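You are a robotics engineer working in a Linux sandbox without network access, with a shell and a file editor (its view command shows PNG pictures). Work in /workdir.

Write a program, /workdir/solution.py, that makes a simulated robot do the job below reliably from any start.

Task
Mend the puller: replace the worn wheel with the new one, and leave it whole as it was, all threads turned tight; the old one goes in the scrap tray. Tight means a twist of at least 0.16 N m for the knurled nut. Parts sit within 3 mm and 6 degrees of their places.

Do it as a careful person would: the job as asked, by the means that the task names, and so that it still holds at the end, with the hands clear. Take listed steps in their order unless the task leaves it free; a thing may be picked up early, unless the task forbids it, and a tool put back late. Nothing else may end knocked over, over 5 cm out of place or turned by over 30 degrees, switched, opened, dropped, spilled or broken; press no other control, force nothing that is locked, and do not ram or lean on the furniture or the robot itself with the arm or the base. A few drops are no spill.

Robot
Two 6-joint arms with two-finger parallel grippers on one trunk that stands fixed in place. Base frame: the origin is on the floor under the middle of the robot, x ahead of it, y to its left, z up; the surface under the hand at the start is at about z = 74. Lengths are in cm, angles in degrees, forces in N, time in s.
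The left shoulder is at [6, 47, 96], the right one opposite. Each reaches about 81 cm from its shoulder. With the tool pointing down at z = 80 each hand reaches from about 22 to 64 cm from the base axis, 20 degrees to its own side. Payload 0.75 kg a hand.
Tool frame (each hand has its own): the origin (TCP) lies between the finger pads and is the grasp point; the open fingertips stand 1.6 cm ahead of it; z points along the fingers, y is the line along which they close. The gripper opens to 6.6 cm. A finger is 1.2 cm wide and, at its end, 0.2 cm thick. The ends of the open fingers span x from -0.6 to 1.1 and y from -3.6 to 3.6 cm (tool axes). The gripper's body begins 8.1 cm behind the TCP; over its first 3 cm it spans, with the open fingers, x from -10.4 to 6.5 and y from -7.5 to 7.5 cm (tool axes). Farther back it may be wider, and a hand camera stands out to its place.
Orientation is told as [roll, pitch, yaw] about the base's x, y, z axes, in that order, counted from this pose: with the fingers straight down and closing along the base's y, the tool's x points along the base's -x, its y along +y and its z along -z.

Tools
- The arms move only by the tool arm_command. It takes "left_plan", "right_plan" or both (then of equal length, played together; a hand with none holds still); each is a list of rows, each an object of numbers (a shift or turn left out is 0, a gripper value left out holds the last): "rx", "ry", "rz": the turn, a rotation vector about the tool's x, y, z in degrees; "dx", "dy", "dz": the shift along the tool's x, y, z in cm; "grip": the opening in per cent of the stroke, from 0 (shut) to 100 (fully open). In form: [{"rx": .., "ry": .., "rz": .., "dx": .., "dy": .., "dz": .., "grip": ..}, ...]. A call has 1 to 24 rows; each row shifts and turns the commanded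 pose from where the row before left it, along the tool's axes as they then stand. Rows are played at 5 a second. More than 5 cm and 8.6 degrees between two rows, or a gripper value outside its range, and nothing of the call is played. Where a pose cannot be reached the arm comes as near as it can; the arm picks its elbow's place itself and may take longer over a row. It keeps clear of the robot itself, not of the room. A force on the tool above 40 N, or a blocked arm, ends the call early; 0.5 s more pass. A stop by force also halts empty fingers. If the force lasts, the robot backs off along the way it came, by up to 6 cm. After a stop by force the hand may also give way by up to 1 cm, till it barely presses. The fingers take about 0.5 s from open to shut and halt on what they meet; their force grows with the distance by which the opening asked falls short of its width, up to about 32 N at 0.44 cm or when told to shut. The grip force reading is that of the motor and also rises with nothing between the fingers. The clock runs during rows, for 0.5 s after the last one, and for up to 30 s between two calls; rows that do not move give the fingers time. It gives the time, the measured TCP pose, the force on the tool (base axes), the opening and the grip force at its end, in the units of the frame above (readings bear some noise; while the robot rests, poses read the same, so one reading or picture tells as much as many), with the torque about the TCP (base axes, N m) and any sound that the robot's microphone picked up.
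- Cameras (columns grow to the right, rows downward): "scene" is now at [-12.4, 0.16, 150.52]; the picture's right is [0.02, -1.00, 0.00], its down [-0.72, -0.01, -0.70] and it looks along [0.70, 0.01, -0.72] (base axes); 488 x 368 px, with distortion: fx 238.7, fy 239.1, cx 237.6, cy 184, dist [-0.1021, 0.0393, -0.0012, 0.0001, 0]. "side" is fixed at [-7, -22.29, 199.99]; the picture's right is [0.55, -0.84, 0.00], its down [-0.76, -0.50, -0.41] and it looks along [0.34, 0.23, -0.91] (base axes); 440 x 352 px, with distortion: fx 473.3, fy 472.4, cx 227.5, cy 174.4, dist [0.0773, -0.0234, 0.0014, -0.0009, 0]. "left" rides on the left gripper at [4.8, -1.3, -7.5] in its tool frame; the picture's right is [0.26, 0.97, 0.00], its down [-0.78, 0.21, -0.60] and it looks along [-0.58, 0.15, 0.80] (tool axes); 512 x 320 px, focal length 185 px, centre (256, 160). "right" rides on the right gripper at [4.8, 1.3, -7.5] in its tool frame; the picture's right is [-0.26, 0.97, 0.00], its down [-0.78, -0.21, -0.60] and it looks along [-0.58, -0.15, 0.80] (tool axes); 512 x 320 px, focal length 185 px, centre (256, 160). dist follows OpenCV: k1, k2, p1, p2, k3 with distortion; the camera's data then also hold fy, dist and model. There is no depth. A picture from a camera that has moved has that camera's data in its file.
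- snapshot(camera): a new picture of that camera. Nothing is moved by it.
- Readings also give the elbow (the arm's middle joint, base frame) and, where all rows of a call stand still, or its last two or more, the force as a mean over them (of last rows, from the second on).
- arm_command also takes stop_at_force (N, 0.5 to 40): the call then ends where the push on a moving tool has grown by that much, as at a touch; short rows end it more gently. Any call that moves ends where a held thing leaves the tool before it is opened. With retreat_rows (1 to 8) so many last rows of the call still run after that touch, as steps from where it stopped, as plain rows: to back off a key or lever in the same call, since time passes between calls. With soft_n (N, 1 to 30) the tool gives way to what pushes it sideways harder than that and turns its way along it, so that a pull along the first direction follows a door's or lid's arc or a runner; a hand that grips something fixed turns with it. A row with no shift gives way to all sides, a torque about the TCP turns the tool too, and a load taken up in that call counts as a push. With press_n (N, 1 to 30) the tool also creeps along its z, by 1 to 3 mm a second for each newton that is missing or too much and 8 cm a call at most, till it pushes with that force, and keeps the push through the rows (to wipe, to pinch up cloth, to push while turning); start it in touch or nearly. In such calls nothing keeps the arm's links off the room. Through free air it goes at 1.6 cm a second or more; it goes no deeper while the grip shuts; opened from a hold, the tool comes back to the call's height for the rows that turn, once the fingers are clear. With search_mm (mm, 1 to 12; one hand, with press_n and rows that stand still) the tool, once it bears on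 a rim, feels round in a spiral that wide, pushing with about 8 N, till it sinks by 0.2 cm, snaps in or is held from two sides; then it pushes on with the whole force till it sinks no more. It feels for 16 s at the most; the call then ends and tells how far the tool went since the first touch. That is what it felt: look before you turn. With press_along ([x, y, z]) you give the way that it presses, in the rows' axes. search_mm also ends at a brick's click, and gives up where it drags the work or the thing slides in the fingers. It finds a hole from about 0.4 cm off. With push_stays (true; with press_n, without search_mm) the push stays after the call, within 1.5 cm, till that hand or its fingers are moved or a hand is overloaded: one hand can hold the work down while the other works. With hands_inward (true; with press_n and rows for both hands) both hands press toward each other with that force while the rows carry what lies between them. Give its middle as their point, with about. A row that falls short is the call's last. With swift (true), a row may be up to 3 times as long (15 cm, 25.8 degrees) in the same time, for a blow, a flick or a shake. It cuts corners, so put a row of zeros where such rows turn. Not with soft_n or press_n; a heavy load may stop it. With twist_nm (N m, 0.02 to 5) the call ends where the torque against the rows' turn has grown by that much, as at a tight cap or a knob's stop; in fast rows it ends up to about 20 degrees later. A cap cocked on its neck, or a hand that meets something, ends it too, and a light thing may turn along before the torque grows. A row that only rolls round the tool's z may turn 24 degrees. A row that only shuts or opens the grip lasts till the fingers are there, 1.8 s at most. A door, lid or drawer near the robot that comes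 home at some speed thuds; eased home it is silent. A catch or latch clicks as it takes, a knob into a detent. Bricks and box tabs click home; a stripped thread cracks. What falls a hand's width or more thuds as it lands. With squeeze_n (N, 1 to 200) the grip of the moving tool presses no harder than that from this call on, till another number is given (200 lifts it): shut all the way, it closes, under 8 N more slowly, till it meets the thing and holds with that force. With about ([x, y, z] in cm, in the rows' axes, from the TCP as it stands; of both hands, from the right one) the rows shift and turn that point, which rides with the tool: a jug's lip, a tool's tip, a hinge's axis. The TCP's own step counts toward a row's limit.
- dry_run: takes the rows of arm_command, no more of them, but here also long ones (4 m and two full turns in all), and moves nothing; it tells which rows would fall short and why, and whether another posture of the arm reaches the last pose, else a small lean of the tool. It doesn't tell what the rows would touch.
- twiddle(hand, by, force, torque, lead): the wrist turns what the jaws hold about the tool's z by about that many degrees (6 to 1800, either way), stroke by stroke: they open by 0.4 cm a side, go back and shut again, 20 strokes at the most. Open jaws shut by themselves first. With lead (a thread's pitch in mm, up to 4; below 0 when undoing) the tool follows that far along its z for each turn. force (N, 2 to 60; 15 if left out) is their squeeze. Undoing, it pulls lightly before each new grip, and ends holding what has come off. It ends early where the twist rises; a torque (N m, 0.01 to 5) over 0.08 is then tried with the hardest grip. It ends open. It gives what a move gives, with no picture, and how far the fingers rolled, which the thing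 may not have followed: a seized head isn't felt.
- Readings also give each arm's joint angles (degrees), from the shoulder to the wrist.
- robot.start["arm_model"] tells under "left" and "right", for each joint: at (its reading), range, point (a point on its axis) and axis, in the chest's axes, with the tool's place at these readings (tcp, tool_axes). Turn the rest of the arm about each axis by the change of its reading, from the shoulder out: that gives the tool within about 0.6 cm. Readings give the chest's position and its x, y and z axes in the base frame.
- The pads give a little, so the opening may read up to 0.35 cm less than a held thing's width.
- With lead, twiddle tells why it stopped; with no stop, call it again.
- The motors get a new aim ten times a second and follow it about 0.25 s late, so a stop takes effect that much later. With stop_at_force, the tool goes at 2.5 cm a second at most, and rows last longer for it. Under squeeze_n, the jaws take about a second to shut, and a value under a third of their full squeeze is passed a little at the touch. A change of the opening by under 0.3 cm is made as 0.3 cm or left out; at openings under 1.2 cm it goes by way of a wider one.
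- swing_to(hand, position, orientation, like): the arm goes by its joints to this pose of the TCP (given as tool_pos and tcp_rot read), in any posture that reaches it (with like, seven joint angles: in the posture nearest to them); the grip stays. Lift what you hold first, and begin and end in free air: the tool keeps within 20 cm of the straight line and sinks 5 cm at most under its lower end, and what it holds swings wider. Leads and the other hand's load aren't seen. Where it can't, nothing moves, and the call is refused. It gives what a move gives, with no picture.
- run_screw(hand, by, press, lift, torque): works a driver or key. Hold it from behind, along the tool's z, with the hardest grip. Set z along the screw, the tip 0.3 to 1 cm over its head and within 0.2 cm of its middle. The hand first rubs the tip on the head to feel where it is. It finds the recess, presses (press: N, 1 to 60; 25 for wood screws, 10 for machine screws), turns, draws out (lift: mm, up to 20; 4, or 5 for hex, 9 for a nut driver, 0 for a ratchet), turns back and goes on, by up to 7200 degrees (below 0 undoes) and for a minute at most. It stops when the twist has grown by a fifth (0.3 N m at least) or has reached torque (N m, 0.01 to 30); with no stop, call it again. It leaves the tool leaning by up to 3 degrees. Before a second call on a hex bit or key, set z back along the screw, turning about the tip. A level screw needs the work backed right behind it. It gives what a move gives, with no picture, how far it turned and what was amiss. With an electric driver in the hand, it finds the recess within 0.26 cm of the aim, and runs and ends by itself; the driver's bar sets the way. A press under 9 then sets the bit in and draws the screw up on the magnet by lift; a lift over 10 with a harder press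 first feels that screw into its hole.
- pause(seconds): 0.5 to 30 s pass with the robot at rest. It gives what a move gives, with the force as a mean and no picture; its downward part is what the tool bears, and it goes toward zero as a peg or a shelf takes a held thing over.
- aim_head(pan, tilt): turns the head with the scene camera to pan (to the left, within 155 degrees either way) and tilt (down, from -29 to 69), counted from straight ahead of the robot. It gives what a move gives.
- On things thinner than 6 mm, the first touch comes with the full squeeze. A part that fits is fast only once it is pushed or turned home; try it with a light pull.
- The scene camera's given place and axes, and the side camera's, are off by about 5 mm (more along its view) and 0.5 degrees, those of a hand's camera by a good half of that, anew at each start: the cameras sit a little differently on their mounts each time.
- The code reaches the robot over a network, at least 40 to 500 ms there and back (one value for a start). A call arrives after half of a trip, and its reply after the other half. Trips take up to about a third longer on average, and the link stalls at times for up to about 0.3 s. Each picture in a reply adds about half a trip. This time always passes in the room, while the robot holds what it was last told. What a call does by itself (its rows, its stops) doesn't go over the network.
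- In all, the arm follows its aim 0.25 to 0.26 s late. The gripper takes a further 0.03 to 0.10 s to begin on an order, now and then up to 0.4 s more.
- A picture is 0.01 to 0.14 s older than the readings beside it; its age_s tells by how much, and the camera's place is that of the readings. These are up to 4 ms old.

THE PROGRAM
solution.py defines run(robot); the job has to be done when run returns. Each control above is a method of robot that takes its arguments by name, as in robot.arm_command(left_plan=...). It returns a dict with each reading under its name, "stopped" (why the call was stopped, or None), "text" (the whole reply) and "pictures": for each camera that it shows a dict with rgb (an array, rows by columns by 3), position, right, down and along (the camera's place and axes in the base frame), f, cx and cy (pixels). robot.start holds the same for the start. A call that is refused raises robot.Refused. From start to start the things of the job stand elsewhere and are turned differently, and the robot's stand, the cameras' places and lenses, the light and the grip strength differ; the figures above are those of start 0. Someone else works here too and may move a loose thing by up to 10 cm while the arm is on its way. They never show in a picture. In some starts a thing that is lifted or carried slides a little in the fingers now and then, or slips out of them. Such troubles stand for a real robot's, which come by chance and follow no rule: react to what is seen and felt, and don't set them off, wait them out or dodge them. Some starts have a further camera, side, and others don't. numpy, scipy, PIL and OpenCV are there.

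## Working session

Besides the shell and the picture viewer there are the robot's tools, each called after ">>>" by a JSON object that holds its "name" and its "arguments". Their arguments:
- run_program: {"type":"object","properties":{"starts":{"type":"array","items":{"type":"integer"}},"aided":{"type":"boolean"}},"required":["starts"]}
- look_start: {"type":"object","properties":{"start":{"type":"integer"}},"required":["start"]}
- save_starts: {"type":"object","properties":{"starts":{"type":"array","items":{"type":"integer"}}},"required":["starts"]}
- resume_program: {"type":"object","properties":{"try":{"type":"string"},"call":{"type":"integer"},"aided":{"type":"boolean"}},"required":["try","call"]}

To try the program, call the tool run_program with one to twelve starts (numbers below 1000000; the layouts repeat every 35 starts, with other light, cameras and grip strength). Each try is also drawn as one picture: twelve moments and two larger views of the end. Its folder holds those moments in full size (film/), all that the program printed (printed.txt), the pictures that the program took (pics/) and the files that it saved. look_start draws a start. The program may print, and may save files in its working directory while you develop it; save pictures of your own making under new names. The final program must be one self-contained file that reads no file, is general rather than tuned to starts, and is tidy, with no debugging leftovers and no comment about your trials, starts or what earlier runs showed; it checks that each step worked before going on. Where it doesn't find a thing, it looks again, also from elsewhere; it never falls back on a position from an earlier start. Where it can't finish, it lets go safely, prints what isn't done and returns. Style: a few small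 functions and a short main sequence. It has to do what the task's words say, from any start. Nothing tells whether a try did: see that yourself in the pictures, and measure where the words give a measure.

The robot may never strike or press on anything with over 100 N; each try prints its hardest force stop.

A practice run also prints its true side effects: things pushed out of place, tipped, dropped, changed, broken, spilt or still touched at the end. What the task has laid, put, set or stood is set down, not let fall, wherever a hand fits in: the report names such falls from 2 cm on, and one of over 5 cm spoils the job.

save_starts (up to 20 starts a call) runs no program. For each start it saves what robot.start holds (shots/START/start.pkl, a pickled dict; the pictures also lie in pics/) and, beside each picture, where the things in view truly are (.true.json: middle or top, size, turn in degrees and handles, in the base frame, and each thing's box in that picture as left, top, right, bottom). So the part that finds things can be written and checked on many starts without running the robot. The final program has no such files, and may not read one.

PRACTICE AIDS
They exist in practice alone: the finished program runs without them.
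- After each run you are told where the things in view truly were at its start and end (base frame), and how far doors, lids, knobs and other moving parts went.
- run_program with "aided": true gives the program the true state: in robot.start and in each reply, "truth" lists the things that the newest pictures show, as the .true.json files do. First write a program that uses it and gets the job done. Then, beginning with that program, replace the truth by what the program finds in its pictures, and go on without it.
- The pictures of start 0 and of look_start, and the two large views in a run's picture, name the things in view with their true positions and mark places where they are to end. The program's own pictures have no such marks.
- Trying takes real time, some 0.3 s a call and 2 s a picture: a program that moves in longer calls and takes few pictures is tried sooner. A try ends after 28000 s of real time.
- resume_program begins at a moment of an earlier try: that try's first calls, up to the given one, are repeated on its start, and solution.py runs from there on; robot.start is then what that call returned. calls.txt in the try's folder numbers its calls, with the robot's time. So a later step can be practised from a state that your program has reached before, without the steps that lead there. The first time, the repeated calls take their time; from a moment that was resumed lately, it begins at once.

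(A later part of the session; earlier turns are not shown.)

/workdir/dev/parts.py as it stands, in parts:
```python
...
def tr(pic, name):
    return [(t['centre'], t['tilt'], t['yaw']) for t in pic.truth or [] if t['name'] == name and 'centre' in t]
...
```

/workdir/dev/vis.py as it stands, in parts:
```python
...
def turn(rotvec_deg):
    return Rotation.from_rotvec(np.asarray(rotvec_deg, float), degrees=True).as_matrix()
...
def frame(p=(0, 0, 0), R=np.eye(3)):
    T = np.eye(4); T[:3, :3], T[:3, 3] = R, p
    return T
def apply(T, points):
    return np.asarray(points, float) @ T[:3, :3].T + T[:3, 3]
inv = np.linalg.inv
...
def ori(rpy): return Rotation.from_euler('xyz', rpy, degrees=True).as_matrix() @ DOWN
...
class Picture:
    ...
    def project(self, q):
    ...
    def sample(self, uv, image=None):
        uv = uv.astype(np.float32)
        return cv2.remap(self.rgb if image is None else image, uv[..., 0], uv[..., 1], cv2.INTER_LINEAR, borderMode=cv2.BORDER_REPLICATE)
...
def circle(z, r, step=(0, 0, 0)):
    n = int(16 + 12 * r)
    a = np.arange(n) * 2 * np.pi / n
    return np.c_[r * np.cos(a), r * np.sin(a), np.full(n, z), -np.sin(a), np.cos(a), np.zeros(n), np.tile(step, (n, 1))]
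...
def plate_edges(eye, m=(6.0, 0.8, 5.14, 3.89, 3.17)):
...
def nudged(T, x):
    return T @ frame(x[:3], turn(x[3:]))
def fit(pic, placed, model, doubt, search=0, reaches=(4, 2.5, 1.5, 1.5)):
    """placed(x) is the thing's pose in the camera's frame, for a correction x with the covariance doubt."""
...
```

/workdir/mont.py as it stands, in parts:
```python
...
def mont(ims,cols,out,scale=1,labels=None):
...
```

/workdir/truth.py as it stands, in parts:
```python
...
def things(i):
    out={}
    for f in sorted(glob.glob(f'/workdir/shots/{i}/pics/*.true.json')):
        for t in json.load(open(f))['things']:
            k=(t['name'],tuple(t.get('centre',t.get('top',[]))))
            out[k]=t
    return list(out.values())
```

```bash
cd /workdir; for s in 0 35; do cat runs/013_start$s/printed.txt | sed 's/  */ /g' | cut -c1-150 | head -54; done
```

```text
(38.5, 0.5) 0
REACH ['left hand out of reach, approached as far as the arm can: row 8 (row 8: the arm is stretched; short by 0.8 cm and 3.0 degrees)']
 0.6 3.0 dq [ 2.04 30.42 -54.15 -0.09 22.87 -38.59] lag [ 0.65 0. 0. 0.07 0. -13.59] xyz [ 1.26 -2.9 0. ]
 -6.0 2.0 dq [ -0.04 -7.66 29.03 0.13 -19.96 -0.41] lag [ 0.69 9.16 -23.64 -0.06 8.49 -13.18] xyz [ 1.23 -2.85 1.35]
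 -2.0 2.0 dq [ 0.01 -0.63 4.78 -0.02 -4.25 0.01] lag [ 0.68 11.83 -24.55 -0.04 11.29 -13.18] xyz [ 1.29 -2.93 1.26]
 -2.0 0.5 dq [ 0. -0. 3.32 0.03 -3.64 0. ] lag [ 0.67 9.77 -20.03 -0.07 9.15 -13.19] xyz [ 1.27 -2.88 1. ]
 -0.5 0.5 dq [ 0.03 -0.06 0.81 -0.02 -0.85 0.03] lag [ 0.65 9.56 -19.38 -0.04 8.8 -13.21] xyz [ 1.29 -2.88 0.87]
 -0.3 0.3 dq [-0.01 0.01 0.45 -0. -0.45 -0.01] lag [ 0.66 9.42 -19.01 -0.04 8.57 -13.2 ] xyz [ 1.29 -2.9 0.81]
 -0.3 0.3 dq [ 0.01 -0.01 0.48 -0.02 -0.57 0.02] lag [ 0.64 9.33 -18.71 -0.02 8.46 -13.22] xyz [ 1.29 -2.89 0.75]
 4.0 2.0 dq [-0.04 0.01 -6.35 0.06 7.05 -0.04] lag [ 0.68 14.2 -29.56 -0.08 13.74 -13.18] xyz [ 1.35 -3. 1.43]
 2.0 0.5 dq [ 0.04 -0.1 -4.68 -0.06 4.07 0.05] lag [ 0.64 28.05 -40. -0.02 27.31 -13.22] xyz [ 1.33 -2.94 0.9 ]
 0.5 0.5 dq [-0.01 0.09 -1.71 0.05 1.4 -0. ] lag [ 0.65 30.37 -40. -0.07 29.43 -13.22] xyz [ 1.33 -2.93 0.6 ]
 -3.0 1.0 dq [ 0.01 -0.1 6.47 -0.03 -6.06 0. ] lag [ 0.64 12.77 -25.65 -0.04 11.86 -13.22] xyz [ 1.27 -2.84 0.88]
 -1.0 0.2 dq [ 0.02 0.06 1.7 0. -1.77 0.02] lag [ 0.62 11.07 -22.23 -0.04 10.14 -13.24] xyz [ 1.27 -2.81 0.83]
 6.0 4.0 dq [ -0. 1.18 -15.08 -0.01 12.98 0.01] lag [ 0.62 20. -20. -0.03 20. -13.25] xyz [ 1.32 -2.89 0.12]
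 -6.0 4.0 dq [ -0.02 -0.78 15.28 0. -13.17 -0.03] lag [ 0.65 10.67 -22.43 -0.04 10.33 -13.21] xyz [ 1.26 -2.84 1.31]
 -1.0 1.0 dq [-0. -0.12 1.85 0.05 -1.94 -0.01] lag [ 0.65 9.86 -20.54 -0.09 9.47 -13.21] xyz [ 1.27 -2.83 1.16]
 -1.0 1.0 dq [ 0.01 -0.01 1.72 -0.02 -1.81 0.01] lag [ 0.64 9.29 -19.24 -0.07 8.83 -13.22] xyz [ 1.29 -2.85 1.05]
 0.0 1.0 dq [ 0.01 -0.02 0.01 0. 0. 0.01] lag [ 0.63 9.31 -19.25 -0.07 8.83 -13.23] xyz [ 1.3 -2.85 1.04]
(38.5, 0.5) 30
 10.6 3.0 dq [ 2.88 -23.81 23.88 -9.29 -28.55 5.49] lag [ -2.25 4.86 -9.03 9.22 1.53 -18.71] xyz [ 1.25 -2.85 1.07]
 -6.0 2.0 dq [ 0.04 0.47 8.48 -1.5 -10.21 2.61] lag [ -2.29 5.71 -8.04 10.72 0.96 -21.32] xyz [ 1.3 -2.93 -0.43]
 -2.0 2.0 dq [-0.02 0.91 2.64 -0.45 -3.55 0.69] lag [ -2.27 5.71 -8.22 11.16 1.13 -22.01] xyz [ 1.36 -2.96 -0.4 ]
 -2.0 0.5 dq [ 0.01 1.4 1.83 -0.92 -3.1 1.22] lag [ -2.28 5.43 -7.89 12.08 0.95 -23.23] xyz [ 1.28 -2.91 -0.42]
 -0.5 0.5 dq [ 0.02 0.39 0.36 -0.2 -0.74 0.27] lag [ -2.3 5.35 -7.75 12.28 0.88 -23.5 ] xyz [ 1.27 -2.87 -0.44]
 -0.3 0.3 dq [-0.03 0.18 0.43 -0.13 -0.71 0.07] lag [ -2.27 5.36 -7.9 12.41 1.12 -23.57] xyz [ 1.26 -2.88 -0.41]
 -0.3 0.3 dq [ 0.01 0.27 0.26 -0.08 -0.42 0.15] lag [ -2.28 5.29 -7.88 12.49 1.06 -23.71] xyz [ 1.28 -2.88 -0.36]
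 4.0 2.0 dq [ 0.02 -1.04 -3.19 1.24 5.91 -1.67] lag [ -2.3 4.08 -8.99 11.25 1.71 -22.05] xyz [ 1.41 -3.1 1.56]
 2.0 0.5 dq [-0.01 -1.09 -2.51 0.64 3.53 -0.94] lag [ -2.29 4.36 -9.09 10.61 1.6 -21.1 ] xyz [ 1.39 -3.08 1.46]
 0.5 0.5 dq [ 0.01 -0.16 -0.64 0.05 0.91 -0.14] lag [ -2.3 4.35 -9.15 10.56 1.56 -20.97] xyz [ 1.38 -3.1 1.53]
 -3.0 1.0 dq [-0. 0.07 2.65 -0.54 -4.59 1.01] lag [ -2.3 5.49 -7.89 11.1 1.01 -21.98] xyz [ 1.3 -2.85 -0.38]
 -1.0 0.2 dq [ 0.02 0.65 0.97 -0.34 -1.58 0.49] lag [ -2.32 5.36 -7.71 11.44 0.93 -22.46] xyz [ 1.29 -2.8 -0.4 ]
 6.0 4.0 dq [-0.06 -1.54 -6.35 1.58 9.6 -2.54] lag [ -2.27 4.64 -9.45 9.86 1.67 -19.93] xyz [ 1.39 -3.07 1.5 ]
 -6.0 4.0 dq [ 0.04 1.3 6.47 -1.54 -9.6 2.39] lag [ -2.31 5.6 -7.83 11.4 0.93 -22.32] xyz [ 1.32 -2.85 -0.54]
 -1.0 1.0 dq [-0.01 0.68 1.26 -0.42 -1.9 0.56] lag [ -2.3 5.49 -8.02 11.81 1.19 -22.87] xyz [ 1.32 -2.87 -0.4 ]
 -1.0 1.0 dq [ 0. 0.63 0.91 -0.38 -1.39 0.41] lag [ -2.3 5.48 -7.92 12.19 0.96 -23.28] xyz [ 1.33 -2.9 -0.46]
 0.0 1.0 dq [-0. 0.11 0.06 -0.05 -0.05 0.15] lag [ -2.29 5.37 -7.98 12.24 1.01 -23.43] xyz [ 1.33 -2.92 -0.33]
(30, 14) 20
 10.6 3.0 dq [ 5.4 -27.49 13.92 3.61 23.73 1.56] lag [ -8.76 3.79 -5.05 8.63 -0.51 -24.99] xyz [ 4.13 -0.32 0.44]
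 -6.0 2.0 dq [ 0.06 1.39 8.72 -0.8 -10.61 2.01] lag [ -8.82 4.83 -4.84 9.43 -1.25 -27. ] xyz [ 4.34 -0.49 -0.41]
 -2.0 2.0 dq [-0.02 1.34 2.64 -0.53 -3.92 0.83] lag [ -8.8 4.79 -4.97 9.96 -1.13 -27.83] xyz [ 4.33 -0.5 -0.38]
 -2.0 0.5 dq [ 0.07 1.8 2.19 -0.84 -3.96 1.07] lag [ -8.87 4.54 -4.89 10.79 -0.97 -28.89] xyz [ 4.28 -0.39 -0.36]
 -0.5 0.5 dq [-0.04 0.41 0.52 -0.16 -0.92 0.2 ] lag [ -8.83 4.55 -4.88 10.95 -1. -29.09] xyz [ 4.26 -0.4 -0.39]
 -0.3 0.3 dq [-0.01 0.34 0.21 -0.04 -0.46 0.09] lag [ -8.82 4.46 -4.78 10.99 -1.12 -29.18] xyz [ 4.26 -0.38 -0.39]
 -0.3 0.3 dq [-0.05 0.29 0.35 0.02 -0.68 0.02] lag [ -8.77 4.44 -4.83 10.97 -1.01 -29.21] xyz [ 4.26 -0.37 -0.37]
 4.0 2.0 dq [ 0.01 -2.21 -3.68 1.05 7.26 -1.58] lag [ -8.78 3.54 -5.65 9.92 -0.64 -27.62] xyz [ 4.37 -0.69 0.82]
 2.0 0.5 dq [-0.01 -1.31 -2.7 0.52 3.95 -0.86] lag [ -8.77 3.66 -5.56 9.4 -0.8 -26.77] xyz [ 4.35 -0.66 0.77]
 0.5 0.5 dq [ 0.03 -0.33 -0.48 0.05 0.82 -0.01] lag [ -8.81 3.73 -5.77 9.36 -0.67 -26.76] xyz [ 4.38 -0.7 0.85]
 -3.0 1.0 dq [ 0.04 0.83 2.96 -0.56 -5.27 0.98] lag [ -8.85 4.69 -4.82 9.92 -1.09 -27.74] xyz [ 4.3 -0.41 -0.4 ]
 -1.0 0.2 dq [-0. 0.83 1.16 -0.32 -1.84 0.38] lag [ -8.85 4.58 -4.79 10.24 -1.15 -28.11] xyz [ 4.29 -0.41 -0.37]
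 6.0 4.0 dq [-0.06 -2.54 -7.21 1.29 11.03 -2.13] lag [ -8.78 3.74 -5.58 8.94 -0.81 -25.98] xyz [ 4.33 -0.63 0.8 ]
 -6.0 4.0 dq [ -0.03 2.47 7.16 -1.08 -11. 1.79] lag [ -8.75 4.65 -4.75 10.02 -1.19 -27.77] xyz [ 4.28 -0.41 -0.43]
 -1.0 1.0 dq [ 0.01 0.9 1.15 -0.51 -1.94 0.72] lag [ -8.77 4.53 -4.77 10.52 -1.15 -28.49] xyz [ 4.24 -0.41 -0.39]
 -1.0 1.0 dq [ 0.08 0.87 1.12 -0.4 -1.95 0.63] lag [ -8.85 4.49 -4.82 10.93 -1.1 -29.11] xyz [ 4.28 -0.39 -0.38]
(38.5, 0.5) 0
REACH ['left hand out of reach, approached as far as the arm can: row 8 (row 8: the arm is stretched; short by 0.3 cm and 1.0 degrees)']
 -5.5 3.0 dq [ 4. 40.75 -59.41 -0. 18.14 -39.11] lag [ 0.84 0. 0. 0.04 0. -10.97] xyz [ 1.55 -3.59 -1.29]
 -6.0 2.0 dq [ 0.02 -8.93 31.36 -0.05 -21.11 -0.08] lag [ 0.82 22.76 -40. 0.08 19.32 -10.89] xyz [ 1.53 -3.56 0.02]
 -2.0 2.0 dq [-0.01 -0.18 3.95 0. -3.77 -0. ] lag [ 0.83 13.38 -24.77 0.08 9.74 -10.89] xyz [ 1.5 -3.53 -0.08]
 -2.0 0.5 dq [-0.01 -0.17 4.21 -0. -4.03 -0. ] lag [ 0.83 11.51 -21.17 0.08 8.02 -10.89] xyz [ 1.55 -3.61 -0.04]
 -0.5 0.5 dq [ 0.03 -0.03 0.72 -0.04 -0.88 -0.06] lag [ 0.8 11.27 -20.43 0.12 7.71 -10.83] xyz [ 1.54 -3.57 -0.19]
 -0.3 0.3 dq [-0.01 -0.14 0.67 0.08 -0.65 -0.01] lag [ 0.81 11.28 -20.28 0.04 7.66 -10.81] xyz [ 1.57 -3.58 -0.27]
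 -0.3 0.3 dq [-0.01 0.04 0.3 -0.02 -0.43 -0. ] lag [ 0.82 11.14 -19.8 0.06 7.42 -10.81] xyz [ 1.54 -3.56 -0.38]
 4.0 2.0 dq [ 0.02 -0.02 -6.89 -0.04 7.23 0.1 ] lag [ 0.8 15.99 -30. 0.1 12.46 -10.91] xyz [ 1.57 -3.6 -0.01]
 2.0 0.5 dq [-0. -0.01 -4.8 0. 4.3 -0.01] lag [ 0.81 29.31 -40. 0.1 25.44 -10.9 ] xyz [ 1.59 -3.63 -0.52]
 0.5 0.5 dq [ 0. 0.04 -1.78 0.02 1.32 0. ] lag [ 0.8 31.54 -40. 0.08 27.49 -10.91] xyz [ 1.58 -3.6 -0.9 ]
 -3.0 1.0 dq [ 0.03 -0.06 7.31 -0.05 -6.43 -0.07] lag [ 0.78 14.53 -26.83 0.12 10.85 -10.84] xyz [ 1.56 -3.56 -0.15]
 -1.0 0.2 dq [-0.03 -0.13 1.84 0.06 -1.92 -0.02] lag [ 0.81 13.02 -23.53 0.06 9.28 -10.81] xyz [ 1.53 -3.53 -0.31]
 6.0 4.0 dq [ -0.02 1.97 -16.98 0.01 13.99 0.07] lag [ 0.83 20. -20. 0.05 19.75 -10.89] xyz [ 1.52 -3.54 -1.26]
 -6.0 4.0 dq [ 0.01 -1.35 16.18 -0.03 -13.4 -0.08] lag [ 0.81 12.39 -22.73 0.08 8.69 -10.81] xyz [ 1.48 -3.48 -0.15]
 -1.0 1.0 dq [ 0.02 -0.31 2.53 0. -2.21 0.03] lag [ 0.79 11.77 -21.53 0.08 8.11 -10.83] xyz [ 1.57 -3.57 -0.12]
 -1.0 1.0 dq [ 0.02 -0.1 1.66 -0.06 -1.86 0.02] lag [ 0.77 11.3 -20.18 0.14 7.53 -10.86] xyz [ 1.55 -3.55 -0.34]
 0.0 1.0 dq [-0.01 -0.02 0.02 -0. 0. -0.01] lag [ 0.78 11.32 -20.21 0.14 7.53 -10.85] xyz [ 1.55 -3.56 -0.35]
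(38.5, 0.5) 30
 10.6 3.0 dq [ 2.34 -23.61 22.71 -7.25 -28.39 4.45] lag [ -1.56 6.69 -8.85 7.39 0.1 -15.3 ] xyz [ 1.5 -3.48 -0.44]
 -6.0 2.0 dq [ 0.1 0.05 9.57 -1.65 -10.93 2.25] lag [ -1.66 7.96 -8.96 9.03 0.25 -17.55] xyz [ 1.57 -3.67 -1.7 ]
 -2.0 2.0 dq [-0.02 0.93 2.57 -0.4 -3.38 0.58] lag [ -1.64 7.94 -9.06 9.44 0.25 -18.13] xyz [ 1.59 -3.69 -1.68]
 -2.0 0.5 dq [ 0. 1.32 2.08 -0.73 -3.42 1.01] lag [ -1.64 7.74 -8.97 10.17 0.39 -19.14] xyz [ 1.51 -3.61 -1.67]
 -0.5 0.5 dq [ 0.01 0.13 0.86 -0.21 -0.97 0.28] lag [ -1.65 7.92 -9.33 10.38 0.55 -19.43] xyz [ 1.58 -3.7 -1.65]
 -0.3 0.3 dq [-0.05 0.41 -0.01 0.07 -0.32 -0.14] lag [ -1.6 7.71 -9.04 10.3 0.4 -19.29] xyz [ 1.52 -3.63 -1.63]
 -0.3 0.3 dq [ 0.04 0.15 0.32 -0.25 -0.53 0.37] lag [ -1.64 7.75 -9.07 10.56 0.45 -19.66] xyz [ 1.52 -3.62 -1.68]
 4.0 2.0 dq [ 0. -0.9 -3.65 1.12 6.42 -1.46] lag [ -1.64 6.39 -9.72 9.43 0.58 -18.2 ] xyz [ 1.64 -3.84 0.16]
 2.0 0.5 dq [ 0.01 -0.75 -2.59 0.41 3.31 -0.75] lag [ -1.65 6.33 -9.74 9.02 0.69 -17.45] xyz [ 1.58 -3.77 0.28]
 0.5 0.5 dq [-0.02 -0.11 -0.83 0.13 0.93 -0.21] lag [ -1.64 6.28 -9.61 8.89 0.63 -17.24] xyz [ 1.54 -3.73 0.27]
 -3.0 1.0 dq [-0.01 -0.03 3.16 -0.49 -4.87 0.87] lag [ -1.62 7.52 -8.86 9.38 0.37 -18.11] xyz [ 1.5 -3.59 -1.43]
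 -1.0 0.2 dq [ 0.03 0.32 1.24 -0.21 -1.56 0.27] lag [ -1.65 7.71 -8.96 9.59 0.27 -18.38] xyz [ 1.57 -3.63 -1.56]
 6.0 4.0 dq [ 0.01 -1.15 -7.33 1.09 10.07 -1.81] lag [ -1.66 6.61 -9.72 8.5 0.54 -16.57] xyz [ 1.56 -3.74 0.1 ]
 -6.0 4.0 dq [ 0.02 1.17 7.06 -1.11 -9.91 1.82] lag [ -1.68 7.69 -8.69 9.61 0.11 -18.39] xyz [ 1.54 -3.56 -1.7 ]
 -1.0 1.0 dq [ 0. 0.56 1.2 -0.32 -1.73 0.44] lag [ -1.68 7.7 -8.82 9.93 0.21 -18.83] xyz [ 1.55 -3.57 -1.68]
 -1.0 1.0 dq [-0.01 0.62 1.22 -0.43 -1.8 0.62] lag [ -1.67 7.69 -9.03 10.36 0.39 -19.45] xyz [ 1.55 -3.61 -1.61]
 0.0 1.0 dq [-0.02 0.05 -0.03 0.06 0.07 -0.06] lag [ -1.66 7.64 -9. 10.3 0.31 -19.39] xyz [ 1.55 -3.62 -1.57]
(30, 14) 20
 10.6 3.0 dq [ 4.47 -27.32 12.22 3.03 25.31 1.47] lag [ -7.21 5.89 -4.38 7.28 -2.79 -20.86] xyz [ 3.97 -1.39 -1.06]
 -6.0 2.0 dq [ 0.1 1.06 9.43 -0.71 -10.85 1.74] lag [ -7.3 7.26 -4.88 7.98 -3.29 -22.61] xyz [ 4.19 -1.59 -1.69]
 -2.0 2.0 dq [-0.02 1.2 2.83 -0.38 -4.01 0.57] lag [ -7.28 7.36 -5.21 8.36 -3.08 -23.18] xyz [ 4.19 -1.59 -1.64]
 -2.0 0.5 dq [-0.02 1.77 2.33 -0.44 -4.09 0.55] lag [ -7.27 7.13 -5.28 8.8 -2.8 -23.73] xyz [ 4.13 -1.45 -1.56]
 -0.5 0.5 dq [-0.05 0.22 0.74 -0.16 -0.94 0.26] lag [ -7.22 7.33 -5.49 8.96 -2.81 -23.99] xyz [ 4.14 -1.55 -1.59]
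 -0.3 0.3 dq [ 0.05 0.37 0.11 -0.09 -0.47 0.17] lag [ -7.26 7.23 -5.29 9.06 -2.91 -24.15] xyz [ 4.12 -1.46 -1.64]
 -0.3 0.3 dq [-0.01 0.23 0.31 -0.17 -0.51 0.36] lag [ -7.26 7.26 -5.29 9.23 -2.98 -24.51] xyz [ 4.1 -1.48 -1.67]
 4.0 2.0 dq [-0.02 -2.07 -3.94 0.79 7.37 -1.23] lag [ -7.24 6.22 -5.86 8.44 -2.73 -23.28] xyz [ 4.21 -1.82 -0.53]
 2.0 0.5 dq [-0. -1.08 -2.7 0.42 3.72 -0.78] lag [ -7.24 6.11 -5.77 8.02 -2.66 -22.5 ] xyz [ 4.2 -1.78 -0.45]
 0.5 0.5 dq [ 0.02 -0.31 -0.78 0.16 1.05 -0.39] lag [ -7.26 6.16 -5.68 7.86 -2.77 -22.11] xyz [ 4.23 -1.77 -0.51]
 -3.0 1.0 dq [ 0.02 0.69 3.34 -0.42 -5.39 0.92] lag [ -7.28 7.26 -5.11 8.28 -3.06 -23.03] xyz [ 4.17 -1.56 -1.62]
 -1.0 0.2 dq [-0.03 0.72 1.24 -0.22 -1.94 0.33] lag [ -7.25 7.26 -5.17 8.49 -3.03 -23.36] xyz [ 4.14 -1.54 -1.63]
 6.0 4.0 dq [ 0.02 -2.13 -7.56 0.9 11.01 -1.71] lag [ -7.26 6.01 -5.6 7.6 -2.67 -21.66] xyz [ 4.2 -1.73 -0.42]
 -6.0 4.0 dq [ -0.02 2.05 7.54 -0.88 -10.92 1.69] lag [ -7.24 7.34 -5.15 8.48 -3.13 -23.34] xyz [ 4.15 -1.56 -1.68]
 -1.0 1.0 dq [-0.03 0.8 1.22 -0.21 -2.02 0.24] lag [ -7.22 7.31 -5.24 8.69 -3.01 -23.58] xyz [ 4.13 -1.53 -1.66]
 -1.0 1.0 dq [ 0.05 0.8 1.24 -0.36 -1.99 0.62] lag [ -7.27 7.35 -5.41 9.05 -2.93 -24.2 ] xyz [ 4.15 -1.53 -1.64]
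```

```bash
cd /workdir; cat > dev/t3.py <<'EOF'
import sys; sys.path.insert(0,'/workdir')
exec(open('dev/vis.py').read())
from mont import *; import truth
np.set_printoptions(precision=2,suppress=True,linewidth=170)
def feat(c): 
    l=np.log(np.asarray(c,float)+12); return np.stack([l[...,0]-l[...,1],l[...,2]-l[...,1],l[...,1]],-1)
S={};ims=[]
for i in range(35):
    st=pickle.load(open(f'shots/{i}/start.pkl','rb')); pic=Picture(st['pictures']['scene']); T=truth.things(i)
    c=[t for t in T if t['name']=='knurled nut'][0]; P=frame((*c['centre'][:2],74),turn((0,0,c['yaw']+90)))
    w=[t for t in T if t['name']=='wheel' and t['centre'][2]<76][0]['centre']; tr=[t for t in T if t['name']=='scrap tray' and 'centre' in t][0]['centre']
    x,_,sh,n=fit(pic,lambda x:inv(pic.pose)@nudged(P,x),lambda eye:np.vstack(plate_edges(eye)),np.diag(np.square([1,1,.01,.01,.01,.5])),6,(2,1.5))
    col=lambda p:np.median(pic.sample(pic.project(apply(inv(pic.pose),np.array(p,float)+P[:3,:3]@x[:3]))[None])[0],0)
    wood=col(apply(P,[(-10,y,0) for y in range(-5,6)]+[(-12,y,0) for y in range(-5,6)]))
    a=np.arange(12)*np.pi/6
    for k,v in dict(plate=col(apply(P,[(0,4.8,.8),(0,-4.8,.8),(-3,4.8,.8),(-3,-4.8,.8)])),label=col(apply(P,[(-4.5,y,.8) for y in(-2.5,0,2.5)])),orange=col(np.c_[w[0]+2.3*np.cos(a),w[1]+2.3*np.sin(a),a*0+76.2]),hub=col(np.c_[w[0]+1.45*np.cos(a),w[1]+1.45*np.sin(a),a*0+76.2]),red=col(np.c_[tr[0]+2*np.cos(a),tr[1]+2*np.sin(a),a*0+74.4]),side=col(apply(P,[(-2.7,y,9.1) for y in(-.5,0,.5)])),worn=col(apply(P,[(-2.7,y,4.5) for y in(-.5,0,.5)])),black=col(apply(P,[(-2.1,y,11.3) for y in(-.5,0,.5)]))).items():
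        S.setdefault(k,[]).append(feat(v)-feat(wood))
    S.setdefault('wood',[]).append(feat(wood)); S.setdefault('off',[]).append(x[:3])
    X,Y=np.meshgrid(np.arange(75,10,-.4),np.arange(55,-50,-.4),indexing='ij')
    ims.append(pic.sample(pic.project(apply(inv(pic.pose),np.stack([X,Y,X*0+74],-1))))[:,:,::-1].astype(np.uint8))
for k,v in S.items(): print(k,np.mean(v,0),np.std(v,0),np.min(v,0),np.max(v,0))
mont(ims,7,'v/a.png',1,list(range(35)))
EOF
python3 dev/t3.py
```

```text
plate [-0.29  0.44 -0.46] [0.03 0.03 0.04] [-0.35  0.39 -0.58] [-0.24  0.49 -0.36]
label [-0.14 -0.46  0.3 ] [0.02 0.16 0.06] [-0.2  -0.87  0.21] [-0.1  -0.22  0.44]
orange [ 0.17 -0.2  -0.  ] [0.04 0.04 0.05] [ 0.09 -0.3  -0.17] [ 0.26 -0.1   0.07]
hub [-0.03  0.14  0.07] [0.03 0.04 0.06] [-0.12  0.07 -0.09] [0.04 0.25 0.24]
red [ 0.87  0.2  -0.77] [0.04 0.03 0.06] [ 0.76  0.14 -0.91] [ 0.97  0.25 -0.61]
side [ 0.49 -0.68 -0.51] [0.04 0.08 0.08] [ 0.42 -0.86 -0.71] [ 0.57 -0.54 -0.37]
worn [ 0.17 -0.01 -0.84] [0.03 0.04 0.09] [ 0.11 -0.16 -1.05] [ 0.22  0.08 -0.66]
black [ 0.37 -0.13 -1.91] [0.11 0.1  0.16] [ 0.18 -0.39 -2.39] [ 0.73  0.07 -1.61]
wood [ 0.2  -0.32  5.08] [0.03 0.04 0.1 ] [ 0.1  -0.42  4.9 ] [ 0.26 -0.23  5.28]
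off [ 0.14 -0.11  0.  ] [0.66 0.62 0.  ] [-0.98 -1.64 -0.  ] [1.45 1.19 0.  ]
```

View /workdir/v/a.png

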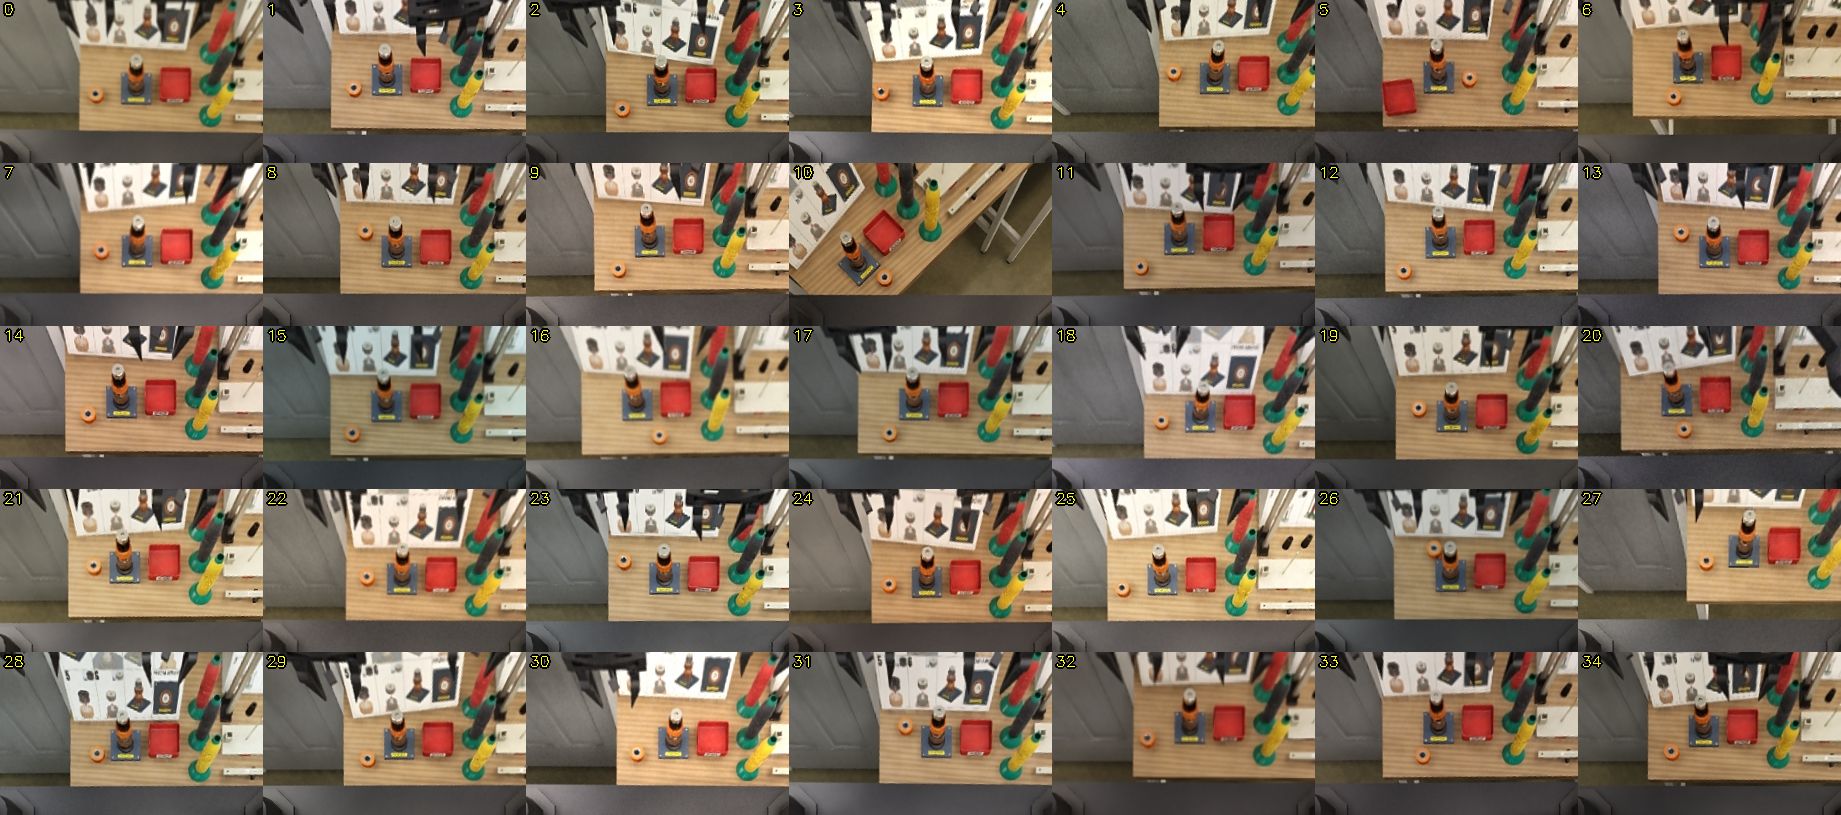

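```bash
cd /workdir; cat > dev/t4.py <<'EOF'
import sys; sys.path.insert(0,'/workdir')
exec(open('dev/vis.py').read())
from mont import *
ims=[]
for i,cam,side in ((0,'scene','left'),(0,'side','left'),(0,'side','right'),(10,'scene','left'),(10,'scene','right'),(20,'scene','right')):
    st=pickle.load(open(f'shots/{i}/start.pkl','rb'))
    if cam not in st['pictures']: continue
    pic=Picture(st['pictures'][cam]); T=inv(pic.pose)@frame(st[side+'_tool_pos'],ori(st[side+'_tcp_rot']))
    im=np.clip(255*(pic.rgb[:,:,::-1]/255)**.55,0,255).astype(np.uint8); s=4; im=cv2.resize(im,None,fx=s,fy=s,interpolation=cv2.INTER_CUBIC)
    for z,col in ((-8.1,(0,255,0)),):
        cv2.polylines(im,[np.rint((pic.project(apply(T,[(-10.4,-7.5,z),(6.5,-7.5,z),(6.5,7.5,z),(-10.4,7.5,z)]))+.5)*s).astype(np.int32)],True,col,1)
    for p,col in (((0,0,0),(0,0,255)),((4.8,-1.3 if side=='left' else 1.3,-7.5),(255,0,0)),((0,0,-20),(0,255,255))): cv2.circle(im,tuple(np.rint((pic.project(apply(T,p))+.5)*s).astype(int).tolist()),4,col,-1)
    u,v=((pic.project(apply(T,(0,0,-8)))+.5)*s).astype(int); im=cv2.copyMakeBorder(im,250,250,250,250,0); ims.append(im[v:v+500,u:u+500])
mont(ims,3,'v/a.png',1)
EOF
python3 dev/t4.py
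```

```text
Traceback (most recent call last):
  File "/workdir/dev/t4.py", line 14, in <module>
    mont(ims,3,'v/a.png',1)
    ~~~~^^^^^^^^^^^^^^^^^^^
  File "/workdir/mont.py", line 3, in mont
    ims=[cv2.resize(i,None,fx=scale,fy=scale,interpolation=cv2.INTER_CUBIC if scale>1 else cv2.INTER_AREA) for i in ims]
         ~~~~~~~~~~^^^^^^^^^^^^^^^^^^^^^^^^^^^^^^^^^^^^^^^^^^^^^^^^^^^^^^^^^^^^^^^^^^^^^^^^^^^^^^^^^^^^^^^
cv2.error: OpenCV(4.12.0) /io/opencv/modules/imgproc/src/resize.cpp:4208: error: (-215:Assertion failed) !ssize.empty() in function 'resize'
```

View /workdir/v/a.png

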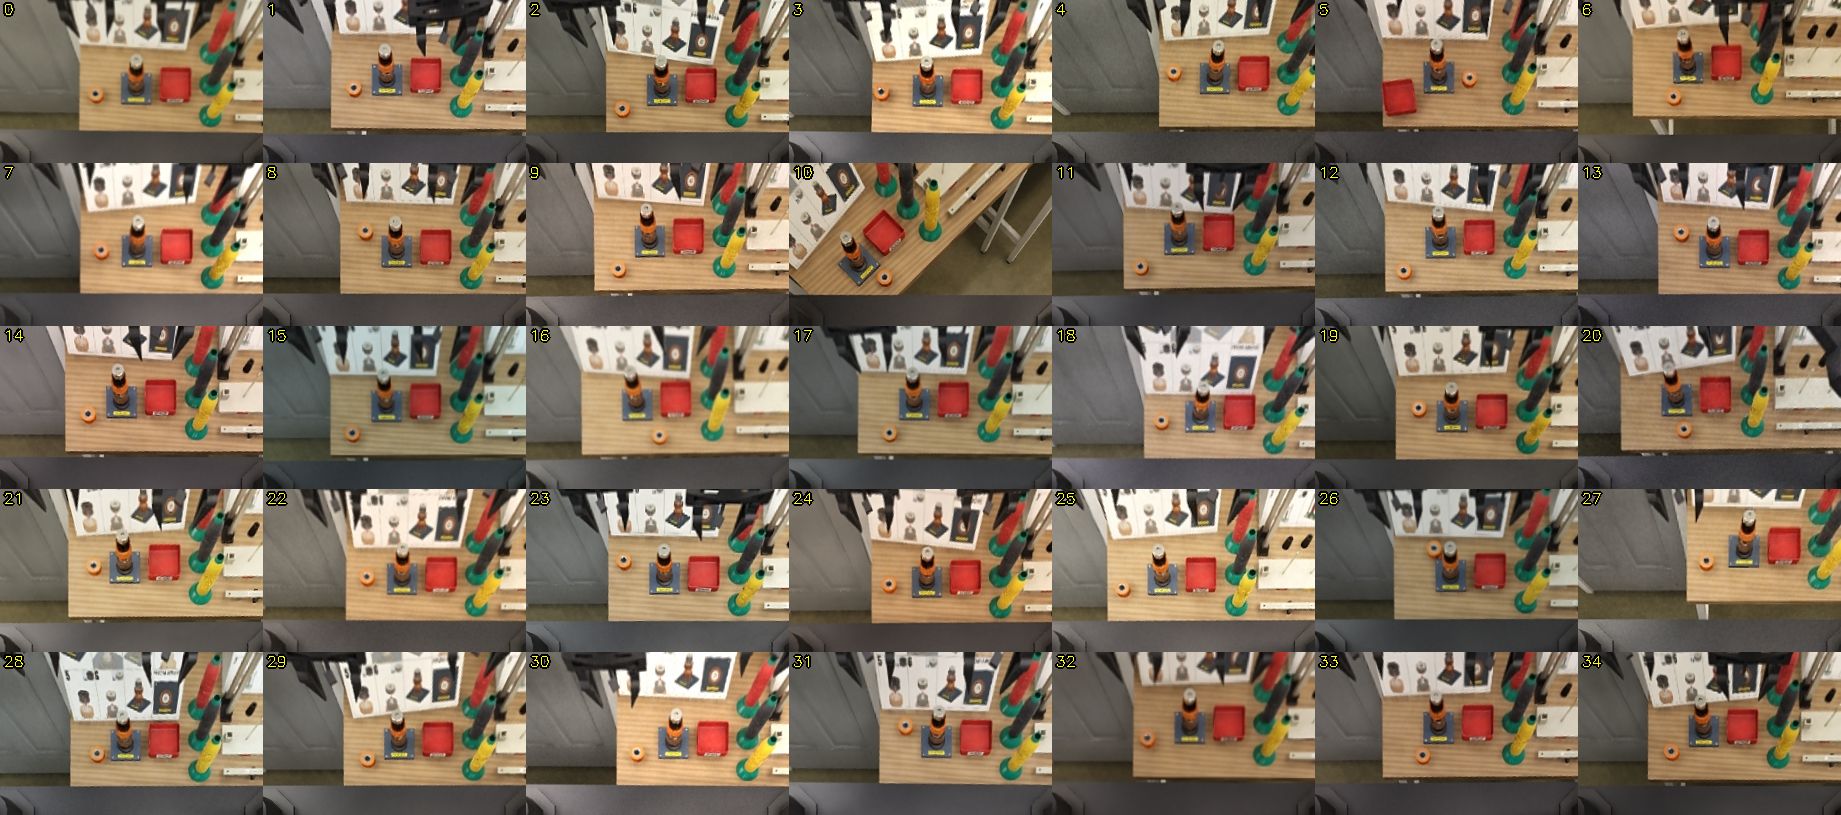

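```bash
cd /workdir; sed -i 's/^mont(ims,3/ims=[i for i in ims if i.size];mont(ims,3/' dev/t4.py; python3 dev/t4.py && cp v/a.png v/c.png
```

```text
(no output)
```

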